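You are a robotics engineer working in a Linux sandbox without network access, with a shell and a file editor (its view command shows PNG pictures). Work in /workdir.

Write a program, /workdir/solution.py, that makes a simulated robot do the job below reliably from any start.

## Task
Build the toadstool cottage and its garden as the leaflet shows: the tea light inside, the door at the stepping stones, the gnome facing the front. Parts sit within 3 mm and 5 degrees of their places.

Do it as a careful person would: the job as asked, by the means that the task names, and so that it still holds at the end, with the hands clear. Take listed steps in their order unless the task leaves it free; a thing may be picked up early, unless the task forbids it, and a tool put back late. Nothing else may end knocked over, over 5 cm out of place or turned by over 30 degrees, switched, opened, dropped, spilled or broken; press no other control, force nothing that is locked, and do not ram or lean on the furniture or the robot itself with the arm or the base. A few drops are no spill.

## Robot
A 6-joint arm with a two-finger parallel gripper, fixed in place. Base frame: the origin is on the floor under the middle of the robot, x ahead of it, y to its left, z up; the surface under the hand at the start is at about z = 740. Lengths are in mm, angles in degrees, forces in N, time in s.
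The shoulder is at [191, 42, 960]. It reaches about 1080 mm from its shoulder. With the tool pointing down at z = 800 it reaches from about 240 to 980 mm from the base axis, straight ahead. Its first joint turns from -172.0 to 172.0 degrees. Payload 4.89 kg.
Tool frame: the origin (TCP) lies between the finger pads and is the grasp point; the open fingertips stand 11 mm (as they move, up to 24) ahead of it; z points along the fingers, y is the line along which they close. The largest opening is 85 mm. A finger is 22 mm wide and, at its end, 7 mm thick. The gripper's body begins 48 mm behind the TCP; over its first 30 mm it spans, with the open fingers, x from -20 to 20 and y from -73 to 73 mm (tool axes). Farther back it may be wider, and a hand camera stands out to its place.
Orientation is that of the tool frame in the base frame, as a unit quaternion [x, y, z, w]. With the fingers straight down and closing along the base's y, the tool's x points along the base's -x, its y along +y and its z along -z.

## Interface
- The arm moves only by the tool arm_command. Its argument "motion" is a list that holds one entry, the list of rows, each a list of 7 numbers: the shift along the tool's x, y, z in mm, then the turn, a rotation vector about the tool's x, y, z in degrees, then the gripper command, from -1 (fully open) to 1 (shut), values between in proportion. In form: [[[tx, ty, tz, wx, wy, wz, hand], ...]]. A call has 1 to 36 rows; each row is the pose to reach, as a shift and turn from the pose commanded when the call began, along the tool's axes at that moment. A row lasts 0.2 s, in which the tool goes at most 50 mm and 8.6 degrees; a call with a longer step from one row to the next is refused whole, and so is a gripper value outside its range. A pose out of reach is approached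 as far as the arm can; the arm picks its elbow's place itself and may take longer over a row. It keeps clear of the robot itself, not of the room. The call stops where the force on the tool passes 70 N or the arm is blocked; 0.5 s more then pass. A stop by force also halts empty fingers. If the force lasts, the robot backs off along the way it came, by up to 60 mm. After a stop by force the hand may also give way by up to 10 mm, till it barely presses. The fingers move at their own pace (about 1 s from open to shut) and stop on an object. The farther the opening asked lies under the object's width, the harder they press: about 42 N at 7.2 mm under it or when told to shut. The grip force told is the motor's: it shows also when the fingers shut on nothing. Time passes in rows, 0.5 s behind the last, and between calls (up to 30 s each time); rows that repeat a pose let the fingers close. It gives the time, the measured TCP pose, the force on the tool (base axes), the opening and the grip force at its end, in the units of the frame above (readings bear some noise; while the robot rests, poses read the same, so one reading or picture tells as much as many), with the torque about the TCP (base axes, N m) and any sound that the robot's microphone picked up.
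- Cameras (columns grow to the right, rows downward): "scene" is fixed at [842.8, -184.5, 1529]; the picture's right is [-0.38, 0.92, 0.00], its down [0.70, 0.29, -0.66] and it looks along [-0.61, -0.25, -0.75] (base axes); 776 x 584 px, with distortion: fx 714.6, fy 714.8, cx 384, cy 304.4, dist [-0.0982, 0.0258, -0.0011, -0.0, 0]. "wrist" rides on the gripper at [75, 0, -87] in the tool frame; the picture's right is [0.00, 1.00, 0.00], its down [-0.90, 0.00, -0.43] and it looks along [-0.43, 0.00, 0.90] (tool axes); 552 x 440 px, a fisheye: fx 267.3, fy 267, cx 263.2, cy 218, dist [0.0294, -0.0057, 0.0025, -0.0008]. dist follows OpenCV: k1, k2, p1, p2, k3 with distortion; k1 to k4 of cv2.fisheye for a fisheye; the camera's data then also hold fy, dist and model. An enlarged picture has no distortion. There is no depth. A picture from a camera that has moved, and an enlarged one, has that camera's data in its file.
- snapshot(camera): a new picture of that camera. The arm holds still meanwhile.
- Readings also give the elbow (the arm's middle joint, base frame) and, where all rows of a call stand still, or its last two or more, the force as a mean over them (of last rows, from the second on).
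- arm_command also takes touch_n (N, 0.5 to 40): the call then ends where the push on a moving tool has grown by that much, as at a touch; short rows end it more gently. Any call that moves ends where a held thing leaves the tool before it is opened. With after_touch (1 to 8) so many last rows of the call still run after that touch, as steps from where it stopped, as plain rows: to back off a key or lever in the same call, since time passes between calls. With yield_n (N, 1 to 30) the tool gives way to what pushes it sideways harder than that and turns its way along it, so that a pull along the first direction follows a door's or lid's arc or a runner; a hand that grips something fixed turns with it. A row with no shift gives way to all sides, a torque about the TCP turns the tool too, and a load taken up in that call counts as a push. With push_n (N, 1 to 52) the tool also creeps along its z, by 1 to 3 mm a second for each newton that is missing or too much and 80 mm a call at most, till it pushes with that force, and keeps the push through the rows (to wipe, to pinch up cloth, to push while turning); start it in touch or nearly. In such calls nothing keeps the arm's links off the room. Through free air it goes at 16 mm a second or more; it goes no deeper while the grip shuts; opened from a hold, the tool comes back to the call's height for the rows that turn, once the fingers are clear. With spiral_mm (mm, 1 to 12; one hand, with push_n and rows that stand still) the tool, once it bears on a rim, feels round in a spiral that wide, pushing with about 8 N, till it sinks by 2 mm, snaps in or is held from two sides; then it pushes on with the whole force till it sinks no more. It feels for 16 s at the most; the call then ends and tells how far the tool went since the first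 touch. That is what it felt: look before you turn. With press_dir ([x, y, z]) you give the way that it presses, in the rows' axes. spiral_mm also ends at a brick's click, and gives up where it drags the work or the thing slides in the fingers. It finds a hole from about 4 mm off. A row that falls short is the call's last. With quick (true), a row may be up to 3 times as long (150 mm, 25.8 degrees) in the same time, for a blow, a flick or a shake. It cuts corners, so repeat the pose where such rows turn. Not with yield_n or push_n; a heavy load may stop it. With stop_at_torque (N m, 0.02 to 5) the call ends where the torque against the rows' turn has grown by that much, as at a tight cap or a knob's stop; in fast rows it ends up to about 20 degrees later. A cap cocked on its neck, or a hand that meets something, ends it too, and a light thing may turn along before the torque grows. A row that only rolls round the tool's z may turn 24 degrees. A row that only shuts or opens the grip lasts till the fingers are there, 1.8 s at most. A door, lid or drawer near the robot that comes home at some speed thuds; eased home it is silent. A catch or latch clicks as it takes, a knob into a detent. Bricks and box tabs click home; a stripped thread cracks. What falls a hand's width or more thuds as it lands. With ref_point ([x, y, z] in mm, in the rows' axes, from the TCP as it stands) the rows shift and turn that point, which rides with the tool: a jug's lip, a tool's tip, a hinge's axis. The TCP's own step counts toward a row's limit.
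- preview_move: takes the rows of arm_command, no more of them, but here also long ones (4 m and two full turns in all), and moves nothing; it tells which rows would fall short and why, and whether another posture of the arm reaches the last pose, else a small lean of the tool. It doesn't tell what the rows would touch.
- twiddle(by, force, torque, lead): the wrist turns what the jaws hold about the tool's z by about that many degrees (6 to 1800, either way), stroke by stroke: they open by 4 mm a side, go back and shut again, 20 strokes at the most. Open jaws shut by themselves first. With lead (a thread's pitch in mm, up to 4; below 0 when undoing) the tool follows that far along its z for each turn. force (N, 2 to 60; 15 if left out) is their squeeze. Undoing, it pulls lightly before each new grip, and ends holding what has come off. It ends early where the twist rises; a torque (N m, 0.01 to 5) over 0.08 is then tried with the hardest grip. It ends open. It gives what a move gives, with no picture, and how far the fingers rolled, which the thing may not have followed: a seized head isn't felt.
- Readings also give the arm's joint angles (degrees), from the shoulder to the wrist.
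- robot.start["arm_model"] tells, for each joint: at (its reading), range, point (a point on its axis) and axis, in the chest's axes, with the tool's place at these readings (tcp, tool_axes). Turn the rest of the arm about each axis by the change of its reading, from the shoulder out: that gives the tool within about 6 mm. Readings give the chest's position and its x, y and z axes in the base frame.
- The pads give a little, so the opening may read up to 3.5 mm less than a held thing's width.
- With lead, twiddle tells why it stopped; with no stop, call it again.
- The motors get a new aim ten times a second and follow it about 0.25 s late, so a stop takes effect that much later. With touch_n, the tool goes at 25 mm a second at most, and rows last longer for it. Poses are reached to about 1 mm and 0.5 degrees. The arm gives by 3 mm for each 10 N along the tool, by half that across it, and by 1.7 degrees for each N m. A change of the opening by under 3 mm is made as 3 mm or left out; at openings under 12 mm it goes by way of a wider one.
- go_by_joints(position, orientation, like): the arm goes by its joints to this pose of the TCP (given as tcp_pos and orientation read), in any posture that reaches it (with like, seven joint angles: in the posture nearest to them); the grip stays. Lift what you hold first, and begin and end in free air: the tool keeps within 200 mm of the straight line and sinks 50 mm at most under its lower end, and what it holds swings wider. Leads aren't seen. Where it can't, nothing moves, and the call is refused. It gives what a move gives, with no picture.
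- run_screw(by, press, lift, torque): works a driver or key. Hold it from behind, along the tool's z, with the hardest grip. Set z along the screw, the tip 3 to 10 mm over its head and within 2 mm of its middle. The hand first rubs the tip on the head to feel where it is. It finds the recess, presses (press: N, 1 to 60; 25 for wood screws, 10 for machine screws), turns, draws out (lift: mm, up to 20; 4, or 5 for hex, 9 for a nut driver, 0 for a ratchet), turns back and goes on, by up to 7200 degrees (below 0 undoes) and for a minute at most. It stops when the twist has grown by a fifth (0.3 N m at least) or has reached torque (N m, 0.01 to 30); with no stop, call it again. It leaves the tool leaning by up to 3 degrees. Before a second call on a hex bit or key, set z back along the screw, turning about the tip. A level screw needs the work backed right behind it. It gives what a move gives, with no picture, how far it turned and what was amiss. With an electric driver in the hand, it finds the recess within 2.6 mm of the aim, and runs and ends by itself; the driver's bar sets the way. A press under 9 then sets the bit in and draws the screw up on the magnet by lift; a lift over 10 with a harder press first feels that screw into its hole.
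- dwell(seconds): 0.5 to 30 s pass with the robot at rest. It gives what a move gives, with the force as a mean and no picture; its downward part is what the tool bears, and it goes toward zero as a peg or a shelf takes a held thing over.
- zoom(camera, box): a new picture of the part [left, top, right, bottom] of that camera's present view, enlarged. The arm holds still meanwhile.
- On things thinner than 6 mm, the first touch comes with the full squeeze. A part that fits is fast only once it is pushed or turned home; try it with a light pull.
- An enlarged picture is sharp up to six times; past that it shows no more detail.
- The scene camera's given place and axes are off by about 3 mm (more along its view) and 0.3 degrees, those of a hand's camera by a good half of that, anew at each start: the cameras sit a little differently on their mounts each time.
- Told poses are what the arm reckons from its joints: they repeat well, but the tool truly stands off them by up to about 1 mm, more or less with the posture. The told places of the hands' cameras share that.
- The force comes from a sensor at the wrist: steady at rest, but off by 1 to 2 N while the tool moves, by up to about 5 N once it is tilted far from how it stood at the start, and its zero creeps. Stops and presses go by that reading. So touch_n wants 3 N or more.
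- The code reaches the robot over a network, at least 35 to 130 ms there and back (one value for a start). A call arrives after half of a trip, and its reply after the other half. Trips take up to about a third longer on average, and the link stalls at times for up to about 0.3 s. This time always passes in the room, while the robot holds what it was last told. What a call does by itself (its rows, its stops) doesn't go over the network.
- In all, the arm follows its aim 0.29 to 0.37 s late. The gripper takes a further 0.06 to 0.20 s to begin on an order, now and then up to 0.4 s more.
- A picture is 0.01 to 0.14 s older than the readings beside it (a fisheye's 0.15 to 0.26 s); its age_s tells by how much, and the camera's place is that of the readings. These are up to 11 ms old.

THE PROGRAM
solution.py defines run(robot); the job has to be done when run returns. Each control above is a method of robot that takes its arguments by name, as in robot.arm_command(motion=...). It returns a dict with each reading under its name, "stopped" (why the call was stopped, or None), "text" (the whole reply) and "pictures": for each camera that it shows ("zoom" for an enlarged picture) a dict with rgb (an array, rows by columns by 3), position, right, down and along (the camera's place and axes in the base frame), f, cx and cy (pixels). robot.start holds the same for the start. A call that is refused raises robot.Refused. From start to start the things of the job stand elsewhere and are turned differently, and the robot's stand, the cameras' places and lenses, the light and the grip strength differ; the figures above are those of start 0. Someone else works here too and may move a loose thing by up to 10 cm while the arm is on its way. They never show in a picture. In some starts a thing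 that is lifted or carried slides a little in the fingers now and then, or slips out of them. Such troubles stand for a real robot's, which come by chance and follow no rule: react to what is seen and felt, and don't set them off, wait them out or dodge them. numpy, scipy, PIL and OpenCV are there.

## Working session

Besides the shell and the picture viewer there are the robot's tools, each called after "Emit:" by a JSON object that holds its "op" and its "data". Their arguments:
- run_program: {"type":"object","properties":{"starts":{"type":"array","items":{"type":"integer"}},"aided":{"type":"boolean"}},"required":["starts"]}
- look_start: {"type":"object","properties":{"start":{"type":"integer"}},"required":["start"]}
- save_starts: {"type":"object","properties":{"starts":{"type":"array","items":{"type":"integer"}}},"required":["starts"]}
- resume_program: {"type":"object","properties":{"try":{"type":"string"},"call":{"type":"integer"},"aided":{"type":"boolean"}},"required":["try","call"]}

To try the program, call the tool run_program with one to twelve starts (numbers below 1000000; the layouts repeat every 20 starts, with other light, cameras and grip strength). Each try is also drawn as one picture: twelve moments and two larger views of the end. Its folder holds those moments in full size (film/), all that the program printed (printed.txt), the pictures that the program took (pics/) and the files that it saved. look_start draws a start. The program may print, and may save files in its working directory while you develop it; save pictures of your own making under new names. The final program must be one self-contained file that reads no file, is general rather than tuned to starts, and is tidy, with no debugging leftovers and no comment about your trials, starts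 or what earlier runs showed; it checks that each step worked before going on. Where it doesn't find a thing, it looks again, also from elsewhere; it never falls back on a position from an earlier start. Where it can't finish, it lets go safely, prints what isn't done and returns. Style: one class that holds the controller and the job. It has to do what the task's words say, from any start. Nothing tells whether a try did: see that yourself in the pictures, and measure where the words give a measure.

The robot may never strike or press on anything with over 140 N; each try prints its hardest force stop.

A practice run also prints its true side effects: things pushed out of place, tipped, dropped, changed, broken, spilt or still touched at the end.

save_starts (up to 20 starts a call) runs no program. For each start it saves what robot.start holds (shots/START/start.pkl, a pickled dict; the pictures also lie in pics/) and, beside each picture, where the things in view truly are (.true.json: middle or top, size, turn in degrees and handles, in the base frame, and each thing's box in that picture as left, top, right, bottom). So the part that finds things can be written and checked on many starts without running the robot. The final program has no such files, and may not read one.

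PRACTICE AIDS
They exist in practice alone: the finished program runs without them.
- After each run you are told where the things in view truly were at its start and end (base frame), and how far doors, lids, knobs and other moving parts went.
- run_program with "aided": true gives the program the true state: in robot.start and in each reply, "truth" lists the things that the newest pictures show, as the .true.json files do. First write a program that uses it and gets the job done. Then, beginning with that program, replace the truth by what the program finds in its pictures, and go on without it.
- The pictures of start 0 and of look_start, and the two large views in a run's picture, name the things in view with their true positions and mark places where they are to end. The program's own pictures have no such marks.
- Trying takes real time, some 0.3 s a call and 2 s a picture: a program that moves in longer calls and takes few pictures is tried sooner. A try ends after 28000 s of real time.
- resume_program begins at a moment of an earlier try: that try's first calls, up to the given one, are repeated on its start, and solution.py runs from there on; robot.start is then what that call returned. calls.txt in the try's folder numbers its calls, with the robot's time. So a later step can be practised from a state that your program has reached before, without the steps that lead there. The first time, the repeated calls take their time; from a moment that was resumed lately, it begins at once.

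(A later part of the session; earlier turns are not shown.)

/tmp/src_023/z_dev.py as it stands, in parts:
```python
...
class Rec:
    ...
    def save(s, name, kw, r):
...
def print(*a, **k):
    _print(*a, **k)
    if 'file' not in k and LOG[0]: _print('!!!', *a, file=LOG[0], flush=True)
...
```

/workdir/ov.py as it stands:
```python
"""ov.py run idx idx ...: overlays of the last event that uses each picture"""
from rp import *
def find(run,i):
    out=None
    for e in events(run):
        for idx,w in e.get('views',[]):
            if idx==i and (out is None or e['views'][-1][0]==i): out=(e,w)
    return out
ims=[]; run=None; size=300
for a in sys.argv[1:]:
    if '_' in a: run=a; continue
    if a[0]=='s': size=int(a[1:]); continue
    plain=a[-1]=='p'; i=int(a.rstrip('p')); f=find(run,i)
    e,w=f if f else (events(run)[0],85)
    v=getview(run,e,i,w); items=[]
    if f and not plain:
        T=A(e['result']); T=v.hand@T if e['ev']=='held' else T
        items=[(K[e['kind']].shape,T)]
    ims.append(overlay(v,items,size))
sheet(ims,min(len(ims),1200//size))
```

```bash
cd /workdir; cat src/c_vision.py
```

```text
# --------------------------------------------------------------------------------------------- vision

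FAINT_EDGE = 0.008
CELL = 2.5

# Log of red / green, of blue / green and of the brightness against the lawn's, then how much each varies.
COLOURS = {
    "lawn": (-0.52, -0.65, 0.0, 0.09, 0.12, 0.6), "fir": (-0.55, -0.28, -0.4, 0.2, 0.1, 0.7),
    "red": (1.08, -0.05, -0.2, 0.3, 0.12, 0.7), "white": (0.005, 0.0, 0.8, 0.045, 0.06, 0.5),
    "cream": (0.04, -0.085, 0.55, 0.045, 0.06, 0.7), "grey": (-0.02, 0.05, 0.3, 0.05, 0.07, 0.6),
    "board": (0.13, -0.225, 0.6, 0.06, 0.09, 0.6), "wood": (0.23, -0.305, 0.1, 0.07, 0.1, 0.8),
    "bark": (0.28, -0.2, -0.3, 0.12, 0.15, 0.6), "rack": (0.245, -0.19, -0.3, 0.09, 0.13, 0.5),
    "blue": (-0.19, 0.43, -0.1, 0.18, 0.2, 0.7), "orange": (0.68, -0.65, 0.1, 0.17, 0.22, 0.7),
    "pink": (0.26, -0.1, 0.5, 0.1, 0.1, 0.7), "yellow": (0.22, -0.71, 0.15, 0.1, 0.28, 0.7),
    "dark": (0.0, -0.2, -1.0, 0.7, 0.4, 1.0), "wool": (-0.02, 0.05, 0.3, 0.05, 0.07, 0.6)}


def camera_pose(picture):
    T = np.eye(4)
    T[:3, :3] = np.array([picture["right"], picture["down"], picture["along"]]).T
    T[:3, :3] = Rotation.from_matrix(T[:3, :3]).as_matrix()
    T[:3, 3] = picture["position"]
    return T


def through_lens(lens, local):
    """Pixels of points given in the camera's frame."""
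    xy = local[..., :2] / np.maximum(local[..., 2:], 1e-3)
    if lens.get("model") == "fisheye":
        r = np.linalg.norm(xy, axis=-1, keepdims=True) + 1e-9
        theta = np.arctan(r)
        xy = xy / r * theta * np.polyval([*lens["dist"][3::-1], 1], theta ** 2)
    elif lens.get("model") == "radial":
        k1, k2, _, _, k3 = lens["dist"]
        xy = xy * np.polyval([k3, k2, k1, 1], np.minimum(np.square(xy).sum(-1, keepdims=True), 1))
    return xy * [lens["f"], lens.get("fy", lens["f"])] + [lens["cx"], lens["cy"]]


def make_view(picture, camera, cast=(0, 0, 4.4)):
    """A picture made ready for measuring: brightness and two colour differences, evenly scaled."""
    rgb = picture["rgb"].astype(np.float32)
    red, green, blue = cv2.split(cv2.GaussianBlur(rgb, (0, 0), 1.0))
    bright = (red + green + blue) / 3
    level = cv2.GaussianBlur(bright, (0, 0), 12) + 0.5 * bright.mean() + 5
    channels = cv2.merge([0.7 * bright, red - green, (red + green) / 2 - blue])
    red, green, blue = np.log(red + 4), np.log(green + 4), np.log(blue + 4)
    tint = cv2.merge([red - green, blue - green, (red + green + blue) / 3]) - np.float32(cast)
    return Record(lens={k: v for k, v in picture.items() if k != "rgb"}, camera=camera, rgb=rgb,
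                  channels=channels, level=level, tint=tint, maps={}, others=[], hand=None)


def project(view, points):
    return through_lens(view.lens, apply(inverse(view.camera), points))


def in_picture(view, pixels, margin=3):
    height, width = view.level.shape
    return np.all((pixels > margin) & (pixels < np.array([width - 1, height - 1]) - margin), axis=-1)


def sample(image, pixels):
    """The image's values at the pixels (rows x columns x 2)."""
    pixels = np.clip(pixels, -9, 9999).astype(np.float32)
    return cv2.remap(image, pixels[..., 0], pixels[..., 1], cv2.INTER_LINEAR, borderMode=cv2.BORDER_REPLICATE)


def roughness(view):
    """A map that is low on smooth surfaces and 1 on wool."""
    bright = view.channels[..., 0]
    detail = np.abs(bright - cv2.GaussianBlur(bright, (0, 0), 2)) / view.level
    return np.float32(np.interp(cv2.medianBlur(np.uint8(np.minimum(12000 * detail, 255)), 11), (22, 45), (0.1, 1)))


def likeness(view, colour):
    """A map of how much each pixel is of that colour (0 to 1)."""
    if colour not in view.maps:
        middle, spread = np.float32(COLOURS[colour]).reshape(2, 3)
        view.maps[colour] = np.exp(-0.5 * np.square((view.tint - middle) / spread).sum(-1))
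        if colour == "wool":
            view.maps[colour] *= roughness(view)
    return view.maps[colour]


def edge_field(view, blur):
    """A map of edge strength (0 to 1) times the cosine and the sine of twice the edge normal's angle."""
    blur = 2 ** (round(2 * np.log2(max(blur, 1))) / 2)
    if blur not in view.maps:
        gx = cv2.Sobel(view.channels, cv2.CV_32F, 1, 0, scale=1 / 8) / view.level[..., None]
        gy = cv2.Sobel(view.channels, cv2.CV_32F, 0, 1, scale=1 / 8) / view.level[..., None]
        xx, yy, xy = (cv2.GaussianBlur((a * b).sum(-1), (0, 0), blur) for a, b in ((gx, gx), (gy, gy), (gx, gy)))
        view.maps[blur] = cv2.merge([xx - yy, 2 * xy]) / (xx + yy + FAINT_EDGE ** 2)[..., None]
    return view.maps[blur]


def blank_out(view, clouds):
    """Makes the view show no edges where these clouds of points are."""
    for cloud in clouds:
        pixels = project(view, cloud)
        if in_picture(view, pixels).any():
            outline = cv2.convexHull(np.int32(np.clip(pixels, -999, 1999)))
            cv2.fillConvexPoly(view.level, outline, 1e5)
            cv2.polylines(view.level, [outline], True, 1e5, 7)
    view.maps.clear()


def doubled(normals):
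    return np.stack([normals[..., 0] ** 2 - normals[..., 1] ** 2, 2 * normals[..., 0] * normals[..., 1]], -1)


def trace(view, shape, T, most=500):
    """The body's edges in a view: points (body frame), pixels, normals and pixels per mm."""
    E = visible_edges(shape, T, view.camera[:3, 3], view.others)
    pixels = project(view, apply(T, E[:, :3]))
    along = project(view, apply(T, E[:, :3] + 0.1 * E[:, 3:])) - pixels
    scale = view.lens["f"] / np.maximum(apply(inverse(view.camera) @ T, E[:, :3])[:, 2], 1)
    keep = np.flatnonzero(in_picture(view, pixels) & (np.linalg.norm(along, axis=1) > 0.03 * scale))
    keep = keep[::1 + len(keep) // most]
    return Record(points=E[keep, :3], pixels=pixels[keep], scale=scale[keep],
                  normals=unit(along[keep]) @ [[0, 1], [-1, 0]])


def edge_offsets(view, edges, reach):
    """For each traced point: how far (mm) along its normal the picture has an edge, and how clear it is."""
    scale = np.median(edges.scale)
    pace = max(1.0, scale / 5)
    half = int(np.ceil(max(2.5, reach * scale / pace))) + 1
    steps = np.arange(-half, half + 1) * pace
    lines = edges.pixels[:, None] + steps[:, None] * edges.normals[:, None]
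    side = (edges.normals @ [[0, 1], [-1, 0]])[:, None] * max(1.0, 0.3 * scale)
    profile = sum(sample(view.channels, lines + k * side) for k in range(-2, 3)) / 5
    slope = np.linalg.norm(profile[:, 2:] - profile[:, :-2], axis=-1) / 2
    slope /= sample(view.level, edges.pixels[:, None])
    middle = slope[:, 1:-1]
    peaks = (middle >= slope[:, :-2]) & (middle > slope[:, 2:])
    clear = middle ** 2 / (middle ** 2 + FAINT_EDGE ** 2)
    best = np.argmax(peaks * clear * np.sqrt(middle) * np.exp(-1.5 * (steps[2:-2] / steps[-2]) ** 2), axis=1)
    rows = np.arange(len(best))
    a, b, c = (slope[rows, best + k] for k in range(3))
    between = np.clip((a - c) / (2 * (a - 2 * b + c) - 1e-9), -0.5, 0.5)
    return (steps[2:-2][best] + pace * between) / edges.scale, (peaks * clear)[rows, best]


def fit_edges(views, shape, place, spread, reaches):
    """Least squares on edge offsets.  place(v) gives the body's pose in each view's camera frame."""
    spread = np.asarray(spread, float)
    free = np.flatnonzero(spread > 0)
    v = np.zeros(len(spread))
    for reach in reaches:
        local = place(v)
        probes = [place(v + 0.01 * np.eye(len(v))[k]) for k in free]
        rows, offsets, weights = [], [], []
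        for i, view in enumerate(views):
            edges = trace(view, shape, view.camera @ local[i])
            if len(edges.points) < 8:
                continue
            offset, clear = edge_offsets(view, edges, reach)
            moves = [through_lens(view.lens, apply(p[i], edges.points)) - edges.pixels for p in probes]
            rows.append(np.einsum("knd,nd->nk", moves, edges.normals) / (0.01 * edges.scale[:, None]))
            offsets.append(offset)
            weights.append(clear / (0.3 ** 2 + (1.0 / edges.scale) ** 2) * min(1.0, 100 / len(offset)))
        if not rows:
            break
        J, offset, weight = np.vstack(rows), np.concatenate(offsets), np.concatenate(weights)
        step = np.zeros(len(free))
        for width in reach * np.array([1.0, 0.6, 0.4, 0.3]):
            w = weight / (1 + ((offset - J @ step) / max(width, 0.2)) ** 2) ** 2
            normal = J.T @ (J * w[:, None]) + np.diag(spread[free] ** -2)
            step = np.linalg.solve(normal, J.T @ (w * offset) - v[free] / spread[free] ** 2)
        v[free] += step
    return v


def refine(views, shape, T, spread, axes=None, reaches=(2.0, 1.2, 0.7, 0.5)):
    """The pose near T that suits the views best.  spread: how far it may be off along and about the axes."""
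    axes = pose(*apply(T, shape.middle)) if axes is None else axes
    cameras = [inverse(view.camera) for view in views]
    tail = inverse(axes) @ T

    def place(v):
        moved = axes @ nudge(v) @ tail
        return [c @ moved for c in cameras]

    return axes @ nudge(fit_edges(views, shape, place, spread, reaches)) @ tail


def template(shape, T, eye, others=(), most=60):
    """What the eye sees of the placed body: edge points, their directions, skin points and their colours."""
    E = visible_edges(shape, T, eye)
    E = E[thinned(E, most)]
    skin, colours = visible_skin(shape, T, eye, most=3 * most)
    keep = thinned(skin, most)
    points, skin, colours = apply(T, E[:, :3]), apply(T, skin[keep]), colours[keep]
    edges_seen, skin_seen = ~hidden(points, eye, others, 0.4), ~hidden(skin, eye, others, 0.02)
    return Record(points=points[edges_seen], directions=E[edges_seen, 3:] @ T[:3, :3].T, all_points=len(points),
                  skin=skin[skin_seen], colours=colours[skin_seen], all_skin=len(skin))


def slide(view, model, shifts, slack):
    """How well a template suits a view at each shift: sums for edges and colours, and the points counted."""
    sums = np.zeros((4, len(shifts)))
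    if len(model.points) < 4 or len(model.skin) < 4:
        return sums
    back = inverse(view.camera)
    moves = (shifts @ back[:3, :3].T).astype(np.float32)
    middle = apply(back, model.skin.mean(0)) + moves
    size = np.linalg.norm(model.points - model.skin.mean(0), axis=1).max()
    margin = 1.3 * size * view.lens["f"] / np.maximum(middle[:, 2:], 20)
    seen = np.flatnonzero(in_picture(view, through_lens(view.lens, middle), -margin) & (middle[:, 2] > 20))
    if not len(seen):
        return sums
    moves, points = moves[seen, None], apply(back, model.points)
    pixels = through_lens(view.lens, points.astype(np.float32) + moves)
    ends = through_lens(view.lens, (points + model.directions @ back[:3, :3].T).astype(np.float32) + moves)
    field = sample(edge_field(view, slack * view.lens["f"] / np.median(middle[seen, 2])), pixels)
    inside = in_picture(view, pixels) / model.all_points
    sums[:2, seen] = -(np.sum(field * doubled(unit(ends - pixels)), -1) * inside).sum(1), inside.sum(1)
    for colour in set(model.colours):
        pixels = through_lens(view.lens, apply(back, model.skin[model.colours == colour]).astype(np.float32) + moves)
        inside = in_picture(view, pixels) / model.all_skin
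        sums[2:, seen] += (sample(likeness(view, colour), pixels) * inside).sum(1), inside.sum(1)
    return sums


def merit(sums, stress=1):
    """One figure (0 to 1) from the sums that slide gives; the stress makes the colours count more."""
    return np.sqrt(np.maximum(sums[0], 0) / np.maximum(sums[1], 0.5) * (sums[2] / np.maximum(sums[3], 0.5)) ** stress)


def grid(reach, step):
    marks = np.arange(-round(reach / step), round(reach / step) + 1) * step
    return np.array([(x, y, 0) for x in marks for y in marks], float)


def best_near(views, shape, poses, shifts, slack, most=60, stress=1):
    """The best of these poses and shifts, and its merit."""
    best = (0.0, poses[0])
    for T in poses:
        merits = merit(sum(slide(view, template(shape, T, view.camera[:3, 3], view.others, most), shifts, slack)
                           for view in views), stress)
        if merits.max() > best[0]:
            best = (merits.max(), shifted(T, shifts[merits.argmax()]))
    return best


def rating(views, shape, T):
    return best_near(views, shape, [T], np.zeros((1, 3)), 0.35, 200)[0]


def showing(views, shape, T):
    """The views that the body's place falls into."""
    corners = apply(T, shape.cloud[thinned(shape.cloud, 40)])
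    return [view for view in views if in_picture(view, project(view, corners)).mean() > 0.3]


def staleness(earlier, shape, T):
    """How much of a find's merit the earlier views show as well, from before the body came to be there."""
    views = showing(earlier, shape, T)
    return max(0.0, rating(views, shape, T) - 0.3) if views else 0.0


def chart(views, points, margin, earlier=()):
    """A top view of the ground round the points; its layers, one for each height and cue, are made on demand.

    Edges that the earlier views show as well do not count in it.
    """
    low, high = np.min(points, 0)[:2] - margin, np.max(points, 0)[:2] + margin
    ground = np.stack(np.meshgrid(*(np.arange(a, b, CELL) for a, b in zip(low, high))), -1)
    return Record(views=views, ground=ground, wanted=np.ones(ground.shape[:2]), pixels={}, layers={},
                  earlier=chart(earlier, points, margin) if earlier else None)


def layer(area, cue, height):
    """A colour's likeness or the edge field at that height, as the mean over the chart's views."""
    height = 6 * round(height / 6)
    if height not in area.pixels:
        points = np.dstack([area.ground, np.full(area.ground.shape[:2], height)])
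        area.pixels[height] = [project(view, points).astype(np.float32) for view in area.views]
    if (cue, height) not in area.layers:
        total, count = 0, 0
        for view, pixels in zip(area.views, area.pixels[height]):
            inside = in_picture(view, pixels)
            if not inside.any():
                continue
            if cue == "edges":
                ahead = np.gradient(pixels, axis=1)
                blur = 0.7 * np.median(np.linalg.norm(ahead[inside], axis=-1))
                field = sample(edge_field(view, blur), pixels)
                values = -field.view(np.complex64)[..., 0] * np.conj(unit(ahead).view(np.complex64)[..., 0]) ** 2
            else:
                values = sample(likeness(view, cue), pixels)
            total, count = total + values * inside, count + inside.astype(np.float32)
        area.layers[cue, height] = total / np.maximum(count, 1) + np.zeros(area.ground.shape[:2], np.float32)
        if cue == "edges" and area.earlier:
            area.layers[cue, height] = area.layers[cue, height] - layer(area.earlier, cue, height)
    return area.layers[cue, height]


def sweep(area, shape, rests, yaws):
    """Yields likely poses, the likeliest first: each resting pose is tried at every yaw all over the chart."""
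    size = np.array(area.ground.shape[:2])

    def summed(terms):
        total = np.zeros(size, np.float32)
        for values, point, factor in terms:
            by = np.clip((point[1::-1] / CELL).round().astype(int), -size, size)
            source, target = (tuple(slice(max(0, d), n + min(0, d)) for d, n in zip(way, size)) for way in (by, -by))
            total[target] += np.real(values[source] * factor)
        return np.maximum(total, 0) / max(len(terms), 1)

    poses, best, which = [], np.zeros(size), np.zeros(size, int)
    for rest in rests:
        model = template(shape, rest, rest[:3, 3] + (0, 0, 1e5), most=50)
        flat = np.abs(model.directions[:, 2]) < 0.9
        model.points, model.directions = model.points[flat], model.directions[flat]
        for yaw in yaws:
            turn = pose(yaw=yaw)
            ways = np.exp(2j * np.angle(apply(turn, model.directions) @ [1, 1j, 0])).astype(np.complex64)
            edges = summed([(layer(area, "edges", p[2]), p, way) for p, way in zip(apply(turn, model.points), ways)])
            colours = summed([(layer(area, c, p[2]), p, 1) for p, c in zip(apply(turn, model.skin), model.colours)])
            contrast = np.maximum(colours - cv2.blur(colours, (15, 15)), 0)
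            merits = np.sqrt((edges + 0.4 * contrast) * colours) * area.wanted
            which[merits > best] = len(poses)
            best = np.maximum(best, merits)
            poses.append(turn @ rest)
    while best.max() > 0.12:
        cell = np.unravel_index(best.argmax(), best.shape)
        yield shifted(poses[which[cell]], (*area.ground[cell], 0))
        best[np.linalg.norm(area.ground - area.ground[cell], axis=-1) < min(0.5 * shape.radius, 25)] = 0


def imprint(views, shape, start):
    """Closely spaced points of a held body's skin that show in all the views (body frame)."""
    eye = apply(inverse(views[0].hand @ start), views[0].camera[:3, 3])
    S = shape.skin[np.sum(shape.skin[:, 3:] * unit(eye - shape.skin[:, :3]), 1) > 0.2]
    S = S[thinned(S, 1500)]
    S = S[~hidden(S[:, :3], eye, [(shape, np.eye(4))], 0.05)]
    S = np.repeat(S, 1 + 3000 // len(S), 0)
    points = S[:, :3] + np.cross(S[:, 3:], np.random.default_rng(0).uniform(-1, 1, (len(S), 3)))
    for view in views:
        spots = apply(view.hand @ start, points)
        points = points[in_picture(view, project(view, spots)) & ~hidden(spots, view.camera[:3, 3], view.others, 0.5)]
    return points


def grain(view, points, poses):
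    """The view's fine pattern at the points, for each of the poses, as unit vectors."""
    field = sample(edge_field(view, 1.4), project(view, np.array([apply(T, points) for T in poses])))
    return unit((field - field.mean(1, keepdims=True)).reshape(len(poses), -1))


def slip(before, after, shape, start):
    """Where a held body sits in the hand in a later view, having slid up or down; None if that doesn't show."""
    points = imprint([before, after], shape, start)
    if len(points) < 300:
        return None
    upward = after.hand[2, :3] * (1, 0, 1)
    options = [shifted(start, height * upward) for height in np.arange(-34, 12, 0.2)]
    scores = grain(after, points, [after.hand @ T for T in options]) @ grain(before, points, [before.hand @ start])[0]
    return options[scores.argmax()] if scores.max() > 0.3 else None
```

```bash
cd /workdir; python ov.py 021_start4 s300 728 729 >/dev/null 2>&1; cp pics/a.png /tmp/a1.png; python ov.py 021_start9 s300 283 284 >/dev/null 2>&1; cp pics/a.png /tmp/a2.png; python - <<'EOF'
from PIL import Image
a,b=Image.open('/tmp/a1.png'),Image.open('/tmp/a2.png')
im=Image.new('RGB',(max(a.width,b.width),a.height+b.height)); im.paste(a,(0,0)); im.paste(b,(0,a.height)); im.save('/workdir/pics/a.png'); print(im.size)
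EOF
```

```text
(600, 600)
```

View /workdir/pics/a.png

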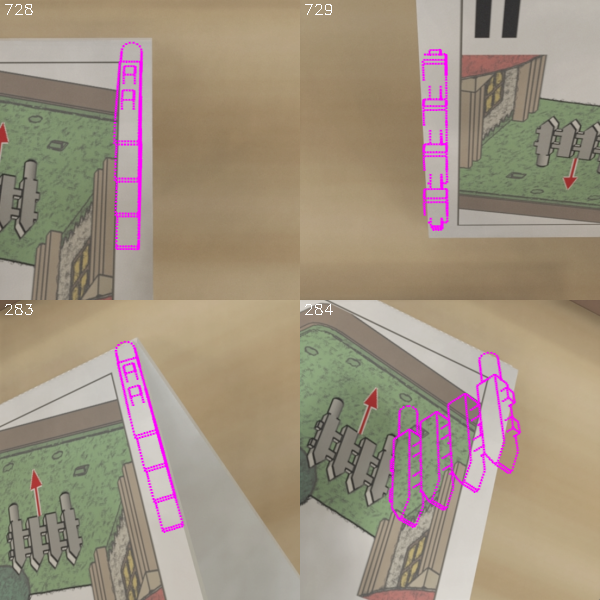

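```bash
cd /workdir; while pgrep -f t30.py >/dev/null; do sleep 5; done; wc -l /tmp/o2.txt; grep -v -- '->good' /tmp/o2.txt | tail -n +11 | cut -c1-200; python - <<'EOF'
import re
d=[]
for l in open('/tmp/o2.txt'):
    m=re.search(r'\] ([\d.]+)->good ([\d.]+)',l)
    if m and float(m[2])<float(m[1])-0.07: print(l.strip()[:150])
EOF
cat t26.py; grep -n '"ev": "fit"' runs/024_start86/events.txt | grep door | tail -3 | cut -c1-200
```

```text
402 /tmp/o2.txt
Counter({('good', 'good'): 391, ('good', 'miss'): 8, ('good', 'WRONG'): 1})
good 021_start0 tea light [142, 143] 0.83->good 0.68 (308.6 -627.6 752.1|0 1.8 0.0) 1s (([-0., -0.,  0.]), 1)
good 021_start0 fence [262, 263] 0.78->good 0.63 (148.6 -685.6 777.1|104.7 -0.1 90.9) 1s (([-0., -0.,  0.]), 91)
good 021_start0 fence [264, 265] 0.78->good 0.62 (148.7 -685.6 777.0|104.8 0 90.7) 1s (([-0., -0.,  0.]), 91)
good 021_start0 fence [266, 267] 0.78->good 0.63 (148.6 -685.5 777.0|104.8 -0.1 90.9) 1s (([-0., -0.,  0.]), 91)
good 021_start0 fence [268, 269] 0.78->good 0.63 (148.7 -685.4 777.0|104.7 -0.1 90.8) 1s (([-0., -0.,  0.]), 91)
good 021_start0 fence [270, 271] 0.79->good 0.63 (148.8 -685.5 776.9|104.8 0 90.8) 1s (([-0., -0.,  0.]), 91)
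good 021_start0 fence [272, 273] 0.78->good 0.62 (148.6 -685.5 776.6|104.8 0.2 90.7) 1s (([-0.,  0.,  0.]), 91)
good 024_start81 post [15, 16] 0.76->good 0.52 (439.7 -524.4 749.7|-179.8 0 0.0) 1s (([-1., -1.,  1.]), 0)
good 024_start82 post [15, 16] 0.75->good 0.51 (388.8 -574.3 749.3|0.1 0 0.0) 1s (([ 0., -1.,  1.]), 0)
good 024_start85 post [15, 16] 0.76->good 0.51 (439.8 -524.9 749.9|0.2 0 0.0) 1s (([-1., -0.,  1.]), 0)
good 024_start86 post [15, 16] 0.74->good 0.50 (439.6 -474.4 749.4|-179.4 0 0.0) 1s (([-1., -1.,  1.]), 0)
good 024_start88 post [15, 16] 0.74->good 0.49 (439.2 -524.3 749.3|179.8 0 0.0) 1s (([-0., -1.,  1.]), 0)
good 024_start90 post [15, 16] 0.76->good 0.51 (339.2 -474.2 749.6|0.2 0 0.0) 1s (([-0., -1.,  1.]), 0)
good 024_start90 post [23, 24] 0.76->good 0.51 (339.2 -473.9 749.6|0 0 0.0) 1s (([-0., -0.,  1.]), 0)
"""find_kit on recorded first surveys"""
from t23 import *
import glob
from multiprocessing import Pool
def job(run):
    try: b,F,R,Z,idx=first(run)
    except Exception as e: return ''
    ref=[(p.kind.name,p.at) for p in b.pieces]; fx=b.fixtures[3:]
    b.fixtures=b.fixtures[1:3]; b.slots=[]
    for p in b.pieces: p.at=None
    b.survey=lambda pts:F
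    t=time.time(); b.find_kit()
    tr={}
    for k in idx:
        for x in R[Z[k]][2].get('truth') or []:
            if 'centre' in x: tr[x['name'],tuple(x['centre'])]=x
    bad=[]
    for p in b.pieces:
        n=p.kind.name
        if p.at is None: bad.append(n+' unseen'); continue
        c=apply(p.at,p.kind.shape.middle)
        L=[x['centre'] for x in tr.values() if all(w in x['name'] for w in n.split())]+[apply(T,p.kind.shape.middle) for m,T in ref if m==n and T is not None and n in('fence','gnome')]
        d=min([np.linalg.norm(c-x) for x in L],default=-1)
        if d>5: bad.append('%s %.0f'%(n,d))
    return '%s %.0fs racks %s %s'%(run,time.time()-t,[round(min(distance(T,U) for _,U in b.fixtures),1) for _,T in fx],bad)
if __name__=='__main__':
    with Pool(2) as P:
        for r in P.imap(job,sorted(os.path.basename(r) for r in glob.glob('runs/02[0-2]_*'))):
            if r: print(r.replace('np.float64',''),flush=True)
104:{"kind": "door wall", "views": [[224, 85.0]], "start": [[-0.1600886695598863, -0.26744557482093007, 0.9501812892218233, 444.2725345248495], [0.9871026358001374, -0.043438181753481575, 0.1540828048
105:{"kind": "door wall", "views": [[224, 85.0], [225, 85.0]], "start": [[-0.15525284208259776, -0.24262795616597319, 0.9576159093874732, 444.34430865450616], [0.9877925002757058, -0.05063782108709153
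106:{"kind": "door wall", "views": [[224, 85.0], [225, 85.0], [226, 85.0]], "start": [[-0.1610613189889792, -0.26237863065001366, 0.9514287706937145, 444.00027580712134], [0.9868945406719206, -0.05250
```

```bash
cd /workdir; cat src/z_dev.py; cat t23.py | head -60; cat reg.py; grep -n "def share_inside" -A12 src/a_geometry.py
```

```text
# ---- development wrapper
import warnings; warnings.filterwarnings('ignore', 'Gimbal')
import json, time as _time, traceback as _tb
np.set_printoptions(precision=2, suppress=True, linewidth=200)
LOG = [None]
def log(*a): print(*a, file=LOG[0], flush=True)
def fmt(T):
    if T is None: return 'None'
    y, p, r = Rotation.from_matrix(T[:3, :3]).as_euler('ZYX', degrees=True)
    return '(%.1f %.1f %.1f|%.1f %.1f %.1f)' % (*T[:3, 3], y, p, r)
def js(o): return o.tolist() if hasattr(o, 'tolist') else str(o)
class Rec:
    def __init__(s, robot):
        s.r = robot; s.start = robot.start; s.Refused = robot.Refused; s.n = 0; s.truth = []; s.zooms = 0; s.tn = -9
        s.f = open('replies.txt', 'w') if getattr(robot, 'replay', 0) != 1 else None
        s.ev = open('events.txt', 'w') if getattr(robot, 'replay', 0) != 1 else None
        s.save('start', {}, robot.start)
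    def save(s, name, kw, r):
        if r.get('truth') and r.get('pictures'): s.truth = r['truth']; s.tn = s.n
        if name == 'zoom': s.zooms += 1
        if s.f:
            r = dict(r); r['pictures'] = {k: {a: b for a, b in p.items() if a != 'rgb'} for k, p in (r.get('pictures') or {}).items()}
            if name != 'preview_move': r['text'] = r.get('text', '')[-150:]
            if name != 'zoom': r.pop('truth', None)
            if 'motion' in kw: kw = dict(kw, motion=[len(kw['motion'][0]), np.round(kw['motion'][0][-1], 2)])
            s.f.write(json.dumps([name, kw, r], default=js) + '\n'); s.f.flush()
    def __getattr__(s, name):
        def f(**kw):
            s.n += 1
            r = getattr(s.r, name)(**kw); s.save(name, kw, r); return r
        return f
class Dev(CottageBuilder):
    def say(s, *a): log('%4d %5.0f' % (s.robot.n, s.reading['time_s']), *a)
    def dump(s, ev, **k):
        if s.robot.ev:
            k.update(ev=ev, n=s.robot.n, mount=s.mount, told_offset=s.told_offset, mount_error=s.mount_error, cast=s.cast, plate=s.plate, pieces=[(p.kind.name, p.at) for p in s.pieces], board=s.board)
            s.robot.ev.write(json.dumps(k, default=js) + '\n'); s.robot.ev.flush()
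    def photograph(s, *a, **k):
        v = super().photograph(*a, **k); v.index = s.robot.zooms - 1; v.width = s.reading['width']; return v
    def true(s, name, T):
        if T is None or s.robot.tn < s.robot.n - 2: return ''
        c = apply(T, s.kinds[name].shape.middle)
        L = [t for t in s.robot.truth if all(w in t['name'] for w in name.split()) and 'centre' in t]
        if not L: return ''
        t = min(L, key=lambda t: np.linalg.norm(t['centre'] - c))
        return 'TRUE d=%s yaw %.0f tilt %s' % (np.round(np.array(t['centre']) - c, 1), wrap(t['yaw'] + 180), t['tilt'])
    def follow(s, path, **o):
        r = super().follow(path, **o)
        if not r: s.say('   stop', o.get('touch_n'), 'to z %.1f' % path[-1][2, 3], 'at', s.reading['tcp_pos'], s.reading['ft_force'], s.reading['width'], '' if 'touch_n' in o else (s.reading['stopped'] or '')[:80])
        return r
    def fit(s, piece, views, T, reach):
        U, m = super().fit(piece, views, T, reach)
        s.dump('fit', kind=piece.kind.name, views=[(v.index, v.width) for v in views], start=T, reach=reach, result=U, merit=m)
        s.say('  fit', piece.kind.name, [v.index for v in views], fmt(U), '%.2f' % m, 'moved', (U - T)[:3, 3], s.true(piece.kind.name, U)); return U, m
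    def candidates(s, area, thing, rests, count, piece=None):
        t = _time.time(); f = super().candidates(area, thing, rests, count, piece)
        s.say('  cand', getattr(thing, 'name', '%.0f' % thing.shape.radius), '%.1fs' % (_time.time() - t), ' '.join('%.2f%s' % (m, fmt(T)) for m, T in f[:2])); return f
    def plan(s, piece, start, places):
        t = _time.time(); p = super().plan(piece, start, places)
        if p or start is piece.at and len(places) > 1: s.say('  plan', '' if start is piece.at else 'ahead', '%.1fs' % (_time.time() - t), *(('cost %.1f' % p.cost, 'grip', fmt(p.grip.hand), p.grip.opening, 'hand', fmt(p.place @ p.grip.hand)) if p else ('NONE',))); return p
    def track(s):
        h=s.held; old=h.pose; v=super().track(); k=h.piece.kind
        s.dump('held', kind=k.name, views=[(h.view.index, h.view.width), (v.index, v.width)], start=h.first, result=h.pose, at=h.grip.at)
        d=inverse(h.first) @ h.pose
        if h.pose is old or distance(d, np.eye(4)) > .5: s.say('  SLID', [h.view.index, v.index], 'NONE' if h.pose is old else fmt(d))
        return v
    def hover(s, place, depth):
        old=s.held.first; super().hover(place, depth); k=s.held.piece.kind
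        s.say('  hover', [s.robot.zooms-1], s.reading['width'], fmt(inverse(old) @ s.held.first), s.true(k.name, s.hand @ s.held.pose))
    def watch_plate(s, p):
        old=s.plate.copy(); s.dump('watch', kind='plate', views=[(s.robot.zooms, s.reading['width'])], held=(s.held.piece.kind.name, s.held.pose), built=[(q.kind.name, q.at) for q in s.built()]); super().watch_plate(p)
        if distance(old, s.plate) > 0: s.say('  plate moved', (s.plate @ inverse(old) @ np.r_[p, 1])[:2] - p[:2], fmt(s.plate))
    def find_plate_again(s):
        super().find_plate_again(); s.say('  plate again', fmt(s.plate))
    def set_fingers(s, o):
        old = s.opening; super().set_fingers(o)
        if o < old - 1 and o < 21: s.say('   fingers', o, s.reading['width'])
    def insert(s, place, depth, rings):
        n = s.robot.zooms; r = super().insert(place, depth, rings); s.say('  seated' if r else '  NOT IN', 'tries', s.robot.zooms - n, fmt(inverse(place) @ s.hand @ s.held.pose)); return r
    def find_square(s, views, shape, g):
        T = super().find_square(views, shape, g); s.say('  square', T is not None and fmt(inverse(g[0]) @ T)); return T
    def make_way(s, piece, views):
        s.say('  MAKE WAY', piece.kind.name, fmt(piece.at)); super().make_way(piece, views)
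    def drag(s, piece):
        old = piece.at; r = super().drag(piece); s.say('  DRAG', r, (piece.at - old)[:2, 3]); return r
    def blocker(s, piece):
        r = super().blocker(piece); s.say('  BLOCKER', r and r.kind.name); return r
    def take_stock(s, area):
        old = [p.at for p in s.pieces]; super().take_stock(area)
        s.say('  stock', [(p.kind.name, fmt(p.at)) for p, T in zip(s.pieces, old) if T is not None and p.at is not T])
    def calibrate(s):
        super().calibrate(); s.say('plate', fmt(s.plate), 'mount', fmt(s.mount_error), s.mount[:3, 3], s.told_offset, s.cast)
    def find_kit(s):
        super().find_kit(); s.say('unseen', [p.kind.name for p in s.pieces if p.at is None])
    def carry_out(s, step):
        if ONLY and step.name not in ONLY:
            s.ghosts = getattr(s, 'ghosts', []) + [apply(s.plate @ step.place, s.kinds[step.name].shape.cloud)] * GHOSTS; return
        s.say('STEP', step.name, 'cpu %.0f' % _time.process_time()); super().carry_out(step)
        AFTER(s, step)
    def obstacles(s, but=None): return np.vstack([super().obstacles(but), *getattr(s, 'ghosts', [])])
ONLY = (); GHOSTS = 1
def AFTER(s, step): pass
_print = print
def print(*a, **k):
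    _print(*a, **k)
    if 'file' not in k and LOG[0]: _print('!!!', *a, file=LOG[0], flush=True)
def run(robot):
    LOG[0] = LOG[0] or open('log.txt', 'w')
    try: Dev(Rec(robot)).run()
    except Exception: log(_tb.format_exc()); raise
"""t23.py run: first survey -> puff candidates"""
from reg import *
import time
def first(run):
    R=replies(run); Z=[i for i,(k,_,_) in enumerate(R) if k=='zoom']; E=events(run)
    n0=int([l for l in open(f'runs/{run}/log.txt') if 'unseen' in l][0].split()[0])
    idx=[k for k,i in enumerate(Z) if i<=n0][-8:]
    e=E[0]; b=builder(e); return b,[getview(run,e,k,85) for k in idx],R,Z,idx
if __name__=='__main__':
  ims=[]
  for run in sys.argv[1:]:
    b,F,R,Z,idx=first(run)
    piece=[p for p in b.pieces if p.kind.name=='smoke puff'][0]; piece.at=None
    tr=[x['centre'] for k in idx for x in R[Z[k]][2].get('truth') or [] if 'puff' in x['name']]
    area=chart(F,b.kit_points(),180); b.favour_board(area); k=piece.kind
    print(run,'true',tr[:1])
    rests=[raised(T,b.floor+l) for T in [np.eye(4),*k.lying] for l in (-6.7,0,15)]
    for up,poses in itertools.groupby(rests,lambda T:lean(T)<1):
        G=list(itertools.islice(sweep(area,k.shape,list(poses),np.arange(0,360,15)),120))
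        d=[np.linalg.norm(apply(T,k.shape.middle)[:2]-tr[0][:2]) for T in G] if tr else []
        print('  upright',up,'rank of true',[i for i,x in enumerate(d) if x<12][:3],'of',len(G))
    im=np.dstack([layer(area,'grey',756),np.abs(layer(area,'edges',756)),0.3*area.wanted]); im=np.uint8(np.clip(im,0,1)*255).copy()
    for i,T in enumerate(G[:12]):
        p=((apply(T,k.shape.middle)[:2]-area.ground[0,0])/CELL).astype(int); cv2.circle(im,tuple(p),7,(255,255,255))
    if tr: cv2.circle(im,tuple(((A(tr[0][:2])-area.ground[0,0])/CELL).astype(int)),10,(0,255,255))
    ims.append(cv2.resize(im[::-1],None,fx=1.7,fy=1.7))
  from PIL import Image
  h=max(i.shape[0] for i in ims); Image.fromarray(np.hstack([np.pad(i,((0,h-i.shape[0]),(0,0),(0,0))) for i in ims])).save('pics/a.png')
"""reg.py kindfilter runs...: re-run logged 'fit' events with the present source; errors against truth"""
from rp import *
exec(source('e'))
import warnings; warnings.filterwarnings('ignore')
LEAF=make_leaflet(); PS=body(plate_solids()); BOARD=make_board(); STEPS=make_steps(); RACKS=make_racks(K)
def builder(e):
    b=object.__new__(CottageBuilder); b.kinds=K; b.steps=STEPS; b.plate=A(e['plate']); b.plate_shape=PS
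    b.board=b.plate@pose(-52,-15,-19); b.floor=b.board[2,3]; b.leaflet=b.plate@pose(-46,-115,-19); b.fixtures=[(BOARD,b.board),(LEAF,b.leaflet),(PS,b.plate)]
    b.pieces=[Record(kind=K[n],at=None if T is None else A(T),missed=[],refuted=[],last=None,put_off=False) for n,T in e['pieces']]
    b.slots=[]
    for r,(u,v,yaw) in zip(RACKS,((92.2,218.9,0),(142.2,140.4,0),(173.2,-4.1,0),(-278,174,0))):
        T=b.plate@pose(u,v,-19,yaw); b.fixtures.append((r.bare,T)); b.slots+=[(n,T@S) for n,S in r.slots]
    return b
def truth_of(zt,idx,name,T):
    c=apply(T,K[name].shape.middle)
    L=[t for t in zt[idx] or [] if all(w in t['name'] for w in name.split()) and 'centre' in t]
    return min(L,key=lambda t:np.linalg.norm(t['centre']-c)) if L else None
if __name__=='__main__':
    stats={}
    for run in sys.argv[2:]:
        zt=[r.get('truth') for n,k,r in replies(run) if n=='zoom']
        for e in events(run):
            if e['ev']!='fit' or not re.search(sys.argv[1],e['kind']): continue
            b=builder(e); T0=A(e['start']); name=e['kind']
            near=[p for p in b.pieces if p.kind.name==name]
            piece=min(near,key=lambda p:30 if p.at is None else distance(p.at,T0))
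            vs=[getview(run,e,i,w) for i,w in e['views']]
            t=truth_of(zt,e['views'][-1][0],name,T0)
            if t and e['reach']==0 and lean(T0)<10 and np.linalg.norm(t['centre']-apply(T0,K[name].shape.middle))<8: T0=pose(*T0[:2,3],t['foot_top_z'][0]-.3,heading(T0))
            T,m=b.fit(piece,vs,T0,e['reach'])
            d=t['centre']-apply(T,K[name].shape.middle) if t else np.zeros(3)
            placed=distance(T0,b.plate@pose(-60,0,30))<135 and T0[2,3]>b.plate[2,3]-15
            if np.linalg.norm(d)<20: stats.setdefault((name,placed,len(vs)),[]).append((m,*d,lean(T)))
            if np.abs(d).max()>2 or m<.5 or lean(T)>2: print('  ',run,name,[i for i,w in e['views']],fmt(T),'%.2f (was %.2f)'%(m,e['merit']),d.round(1))
    for k,v in sorted(stats.items()):
        v=A(v); print(k,len(v),'merit min %.2f med %.2f'%(v[:,0].min(),np.median(v[:,0])),'d',np.median(v[:,1:4],0).round(1),v[:,1:4].std(0).round(1))
172:def share_inside(points, bodies):
173-    """The share of the points that lie well inside any of the placed bodies."""
174-    inside = np.zeros(len(points), bool)
175-    for shape, T in bodies:
176-        local = apply(inverse(T), points)
177-        for s in shape.solids:
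178-            if np.linalg.norm(local - s.middle, axis=1).min() < s.radius:
179-                inside |= (local @ s.planes[:, :3].T + s.planes[:, 3]).max(1) < 0.5
180-    return inside.mean()
181-
182-
183-def hidden(points, eye, bodies, slack):
184-    """Which of the points the placed bodies hide from the eye."""
```

```bash
cd /workdir; cat src/b_kit.py
```

```text
# -------------------------------------------------------------------------------------------- the kit
# A piece's frame has its origin under its middle and z up; the gnome and the door face along y.

PEG = 12.0
PLATE_THICKNESS = 19.0
BOARD_THICKNESS = 6.7
BOARD_HALF = (300, 285)
LEAFLET_HALF = 207
POST_HOLES = [(38, -38), (-38, -38), (38, 38), (-38, 38)]
FENCE_HOLES = [(-153, 20), (-153, 56), (-134, 72), (-98, 72)]
TRUNK_HOLE = (-124, -24)
GNOME_HOLE = (-76, 50)
POST_HEIGHT = 67.0
RECESS_DEPTH = 6.5


def plate_holes():
    return [round_hole(0, 0, 19.4), round_hole(*TRUNK_HOLE, 6.35), square_hole(*GNOME_HOLE, 4),
            *(square_hole(x, y, 5) for x, y in POST_HOLES), *(round_hole(x, y, 3.4) for x, y in FENCE_HOLES)]


def plate_solids():
    """The base plate, about the middle of the tea light's recess at the level of the lawn."""
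    corners = [(x, y, 0) for x in (-153.5, 49.5) for y in (-49.5, 73.8)]
    outline = np.vstack([lathe([(11.5, 0)], x, y)[:, :2] for x, y, _ in corners])
    oval = lathe([(1, 0)])[:, :2] * (10.5, 7.3)
    return [solid(slab(outline, -PLATE_THICKNESS, -0.6), "rack", 2.5), solid(slab(outline, -0.6, 0), "lawn", 2.5),
            *(solid(slab(oval + at, 0, 0.15), "grey") for at in ((0, 55), (-5, 72))), *plate_holes()]


def post_solids():
    rails = [box((3.45 * x, 8.9 * x), (3.45 * y, 8.9 * y), (PEG, 79)) for x in (-1, 1) for y in (-1, 1)]
    return [solid(square_peg(4.6, PEG), "wood"), *(solid(rail, "wood", 1.2) for rail in rails),
            solid(box((-4.6, 4.6), (-4.6, 4.6), (PEG, 79)), "wood", 1.2),
            solid(lathe([(3.4, 79), (3.4, 86), (2.4, 87)], sides=16), "wood", 0.7)]


def tea_light_solids():
    return [solid(lathe([(17.5, 0), (18.2, 0.7), (18.2, 16.5), (17.5, 17.2)], sides=32), "white"),
            solid(lathe([(2, 18), (3.9, 23), (3, 28), (0.6, 34)], sides=12), "yellow")]


def arch(half, foot, top, proud, colour):
    a = np.radians(np.arange(0, 181, 15))
    outline = [(-half, foot), (half, foot), *zip(half * np.cos(a), top - half + half * np.sin(a))]
    return solid([(x, y, z) for x, z in outline for y in (-proud, proud)], colour)


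def wall_solids(door):
    sheet = solid(box((-33, 33), (-3, 3), (0, 64)), "cream", 1.2)
    if door:
        return [sheet, arch(15, 0.5, 47, 3.15, "bark"), arch(4.7, 30, 39.5, 3.3, "yellow")]
    return [sheet, arch(12, 25, 54, 3.15, "bark"), arch(10, 27, 52, 3.3, "yellow")]


def frame_solids():
    """Sectors round the middle hole, with the peg holes marked on both faces."""
    a = np.radians(np.arange(0, 361, 15))
    ring = np.c_[np.cos(a), np.sin(a)]
    rim = 50 * ring / np.abs(ring).max(1, keepdims=True)
    sectors = [solid(slab([*(26.95 * ring[k:k + 2]), *rim[k:k + 2]], 0, 10), "board", 1.2) for k in range(24)]
    for s in sectors:
        s.edges = s.edges[(np.abs(s.edges[:, :2]).max(1) > 49.9) & (np.abs(s.edges[:, 5]) < 0.5)
                          | (np.hypot(*s.edges[:, :2].T) < 27.0) & (np.abs(s.edges[:, 5]) < 0.5)]
    return sectors + [round_hole(x, y, 3.8, z) for x, y in POST_HOLES for z in (-0.15, 10)]


def dome_height(r):
    return 9 + 45 * np.sqrt(1 - (r / 70.2) ** 2)


def roof_solids():
    radii = 70.2 * np.sin(np.radians(np.arange(9, 90.1, 9)).clip(0, 1.5707))
    solids = [solid(lathe([(69, 6), *zip(radii, dome_height(radii))], sides=48), "red", 2),
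              solid(lathe([(25, 0), (26, 1), (26, 6)], sides=32), "wood", 2),
              solid(lathe([(11, 52), (11, 74)]), "bark"), round_hole(0, 0, 3.4, 74)]
    for k in range(12):
        r, radial = (33, 7.8) if k % 2 == 0 else (57, 6.6)
        spot = np.vstack([lathe([(s, 0)], sides=16)[:, :2] for s in (0.5, 1)]) * (radial, 8.4) + (r, 0)
        skin = np.c_[spot, dome_height(np.hypot(*spot.T)) + 0.3]
        solids.append(solid(apply(pose(yaw=30 * k), np.vstack([skin, [0.9 * r, 0, dome_height(r) - 5]])), "white"))
    return solids


def puff_solids():
    balls = [ball(0, 0, 18, 6.2), ball(-1.75, 0.4, 25.5, 8.7), ball(2.45, -0.5, 35, 7.2)]
    return [solid(round_peg(2.9, 13), "wood", 0.6), *(solid(corners, "wool", 0.7) for corners in balls)]


def trunk_solids():
    return [solid(round_peg(5.9, 32), "bark", 0.8),
            solid(lathe([(3.4, 32), (3.4, 82), (2.4, 83)], sides=16), "bark", 0.8)]


def tier_solids(radius, top_radius, height):
    profile = [(radius - 2, 0), (radius - 0.6, 1), (radius, 3.5), (radius, 8.6), (top_radius + 0.5, height - 0.5),
               (top_radius - 1, height)]
    cone = solid(lathe(profile, sides=32), "fir")
    ends = (-0.15, height) if top_radius > 4 else (-0.15,)
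    return [cone, *(round_hole(0, 0, 3.75, z) for z in ends)]


def fence_solids():
    picket = [(-3.55, PEG), (3.55, PEG), (-3.55, 37), (3.55, 37), (-0.5, 42), (0.5, 42)]
    pickets = [[(at + x, y, z) for x, z in picket for y in (-3, 3)] for at in (-18, -6, 6, 18)]
    rails = [box((-24.1, 24.1), (-1.5, 1.5), (z - 2, z + 2)) for z in (20, 31)]
    return [solid(corners, "white", 0.8) for corners in (*pickets, *rails, *(round_peg(3, PEG, x) for x in (-18, 18)))]


def gnome_solids():
    beard = [(12.7 * np.sin(a), 12.7 * np.cos(a), z) for z in np.linspace(16.5, 36.5, 6)
             for a in np.linspace(-1, 1, 9) * (z - 16.3) / 20.5]
    return [solid(square_peg(3.5, PEG), "wood", 0.7),
            solid(lathe([(11.3, PEG), (12.2, 13.5), (12.2, 28), (11.3, 36.6)]), "blue", 0.7),
            solid(lathe([(11.3, 36.6), (0.9, 62.5)]), "orange", 0.7),
            solid([*beard, (0, 0, 26)], "cream", 0.5), solid(ball(0, 11.8, 33.5, 3.7), "pink", 0.4)]


def tipped(shape, roll, pitch):
    """The body turned about its axis and tipped, with its middle over the origin and its lowest point at z = 0."""
    T = pose(pitch=pitch) @ pose(yaw=roll) @ pose(*-shape.middle)
    return raised(T, -apply(T, shape.cloud)[:, 2].min())


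def lying_poses(shape, rolls):
    """The ways in which the body comes to rest on a flat surface, other than upright."""
    centre = shape.skin[:, :3].mean(0)
    rests = []
    for roll in rolls:
        poses = [tipped(shape, roll, pitch) for pitch in range(40, 184, 2)]
        heights = np.array([apply(T, centre)[2] for T in poses])
        for k in range(1, len(poses) - 1):
            if heights[k] == heights[max(0, k - 5):k + 6].min() and (k < 65 or roll == rolls[0]):
                rests.append(poses[k])
    return rests


def pinch(at, width, bite, direction=0, play=90, cost=0.0, least=1.0, bias=0.0, endwise=False):
    """A place to grip a piece.

    at: the middle of the grip; width: the piece's width there; bite, least: how far the fingertips should
    and must reach past the middle; direction: the closing line's turn from y, which may vary by the play;
    bias: what it costs to vary it by 30 degrees; endwise: the fingers close along z instead.
    """
    return Record(at=at, axes=pose(*at, roll=90 * endwise), width=width, bite=bite, direction=direction, play=play,
                  cost=cost, least=least, bias=bias)


def kind(name, solids, turns, pinches, rolls=(0,), soft=False, slots=(), reversible=False):
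    """A sort of piece.

    turns: how many turns about its axis look alike (0 for a round piece); rolls: the turns about that
    axis with which it may lie; slots: the kinds in whose slots it is stood up, if it is too slim to stand alone.
    """
    shape = body(solids)
    leaning = [tipped(shape, roll, pitch) for roll in rolls[::2] for pitch in range(14, 90 if reversible else 170, 14)]
    return Record(name=name, shape=shape, turns=turns, pinches=pinches, soft=soft, slots=slots,
                  lying=[] if reversible else lying_poses(shape, rolls), leaning=leaning)


def make_kinds():
    """All sorts of pieces, the ones that are easiest to tell coming first."""
    post = [pinch((0, 0, z), 18, 10, a, 0, cost, -5) for a in (0, 90) for z, cost in ((56, 0), (72, 2), (36, 3), (20, 5))]
    wall_slots = ("door wall", "window wall")
    wall = [pinch((0, 0, 50), 6, 10, play=0), *(pinch((0, 0, z), 66, 6, 90, 0, 8) for z in (44, 26)),
            *(pinch((x, 0, 32), 64, 6, play=0, cost=12 + abs(x) / 5, endwise=True) for x in (0, -12, 12))]
    frame = [pinch(apply(pose(yaw=a), (0, 38.4, 5)), 23, 8, a, 0) for a in range(0, 360, 90)]
    trunk = [pinch((0, 0, 26), 11.8, 8), pinch((0, 0, 60), 6.8, 10, cost=4)]
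    fence = [pinch((0, 0, 30), 6, 8, play=0), pinch((0, 0, 31), 48.2, 4, 90, 0, 8)]
    gnome = [pinch((0, 0, 23), 24, 7, 90, bias=0.73)]
    puff = [pinch((-1.75, 0.4, 25.5), 17, 5, bias=4)]
    return {k.name: k for k in (
        kind("roof", roof_solids(), 6, [pinch((0, 0, 65), 22, 8)]),
        kind("ceiling frame", frame_solids(), 4, frame, reversible=True),
        kind("door wall", wall_solids(True), 2, wall, (90,), slots=wall_slots),
        kind("window wall", wall_solids(False), 2, wall, (90,), slots=wall_slots),
        kind("post", post_solids(), 4, post, slots=["post"]),
        kind("tea light", tea_light_solids(), 0, [pinch((0, 0, 13), 36.4, 4.5)]),
        kind("large fir tier", tier_solids(27.2, 14.4, 22), 0, [pinch((0, 0, 5.5), 54, 3.5)]),
        kind("middle fir tier", tier_solids(22.2, 11.5, 20), 0, [pinch((0, 0, 5.5), 44, 3.5)]),
        kind("top fir tier", tier_solids(16.2, 2.1, 28), 0, [pinch((0, 0, 5.5), 32, 3.5)]),
        kind("fence", fence_solids(), 2, fence, (90,), slots=["fence"]),
        kind("gnome", gnome_solids(), 1, gnome, range(0, 360, 45), soft=True, slots=["fir trunk"]),
        kind("fir trunk", trunk_solids(), 0, trunk, slots=["fir trunk"]),
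        kind("smoke puff", puff_solids(), 1, puff, range(0, 360, 90), slots=["smoke puff"]))}


def make_racks(kinds):
    """The racks that the pieces come in.  A slot is a kind's name and the pose in which that kind stands."""
    def rack(turns, bars, slots, spare=(), covered=False):
        bare = body([solid(bar, "rack", 2) for bar in bars])
        loaded = body(bare.solids + [placed(s, T) for name, T in slots for s in kinds[name].shape.solids])
        return Record(bare=bare, shape=loaded, cue=loaded if covered else bare, turns=turns, slots=[*slots, *spare])

    def row(*items):
        return [(name, pose(x, y, 3)) for name, x, y in items]

    return [rack(1, [box((-143, 143), (-16, 16), (0, 15))],
                 row(("fence", -111, 0), ("fence", -33, 0), ("fir trunk", 125, 0)),
                 row(("gnome", 33.3, 0), ("smoke puff", 80, 0))),
            rack(2, [box((-93, 93), (-17.8, 17.8), (0, 15))], row(*(("post", x, 0) for x in (-75, -25, 25, 75)))),
            rack(1, [box((-45, 45), (-75, 75), (0, 13))],
                 row(("door wall", 0, 57), *(("window wall", 0, y) for y in (19, -19, -57)))),
            rack(2, [box((x - 3.8, x + 3.8), (-60, 60), (0, 9)) for x in (-25, 25)],
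                 [("ceiling frame", pose(z=9))], covered=True)]


def make_board():
    """The board under the kit; only the skin along its rim tells where it lies."""
    sheet = solid(box(*((-half, half) for half in BOARD_HALF), (-BOARD_THICKNESS, 0)), "board", 4)
    sheet.skin = sheet.skin[(np.abs(sheet.skin[:, :2]) - BOARD_HALF).max(1) > -12]
    return body([sheet])


def make_leaflet():
    return body([solid(apply(pose(roll=29), box((-LEAFLET_HALF, LEAFLET_HALF), (-2, 0), (0, 302))), "white", 3)])


def make_steps():
    """The leaflet's steps: the kind, its place on the plate, how far it slides in, and the steps that bear it."""
    steps = []

    def add(name, place, depth, hosts=()):
        steps.append(Record(name=name, place=place, depth=depth, hosts=hosts, piece=None))
        return steps[-1]

    posts = [add("post", pose(x, y, -PEG), PEG) for x, y in POST_HOLES]
    add("tea light", pose(z=-RECESS_DEPTH), RECESS_DEPTH)
    for name, a, b, yaw in (("window wall", 0, 1, 180), ("window wall", 0, 2, -90), ("window wall", 1, 3, 90),
                            ("door wall", 2, 3, 0)):
        add(name, pose(*np.add(POST_HOLES[a], POST_HOLES[b]) / 2, 0, yaw), POST_HEIGHT, (posts[a], posts[b]))
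    frame = add("ceiling frame", pose(z=POST_HEIGHT), 8, posts)
    roof = add("roof", pose(z=POST_HEIGHT + 0.5), 9.5, (frame,))
    add("smoke puff", pose(z=POST_HEIGHT + 74.5 - PEG), PEG, (roof,))
    trunk = add("fir trunk", pose(*TRUNK_HOLE, -14), 14)
    for name, height in (("large fir tier", 18), ("middle fir tier", 40), ("top fir tier", 60)):
        add(name, pose(*TRUNK_HOLE, height), 69 - height, (trunk,))
    for first, yaw in ((0, 90), (2, 0)):
        add("fence", pose(*np.mean(FENCE_HOLES[first:first + 2], 0), -PEG, yaw), PEG)
    add("gnome", pose(*GNOME_HOLE, -PEG), PEG)
    return steps
```

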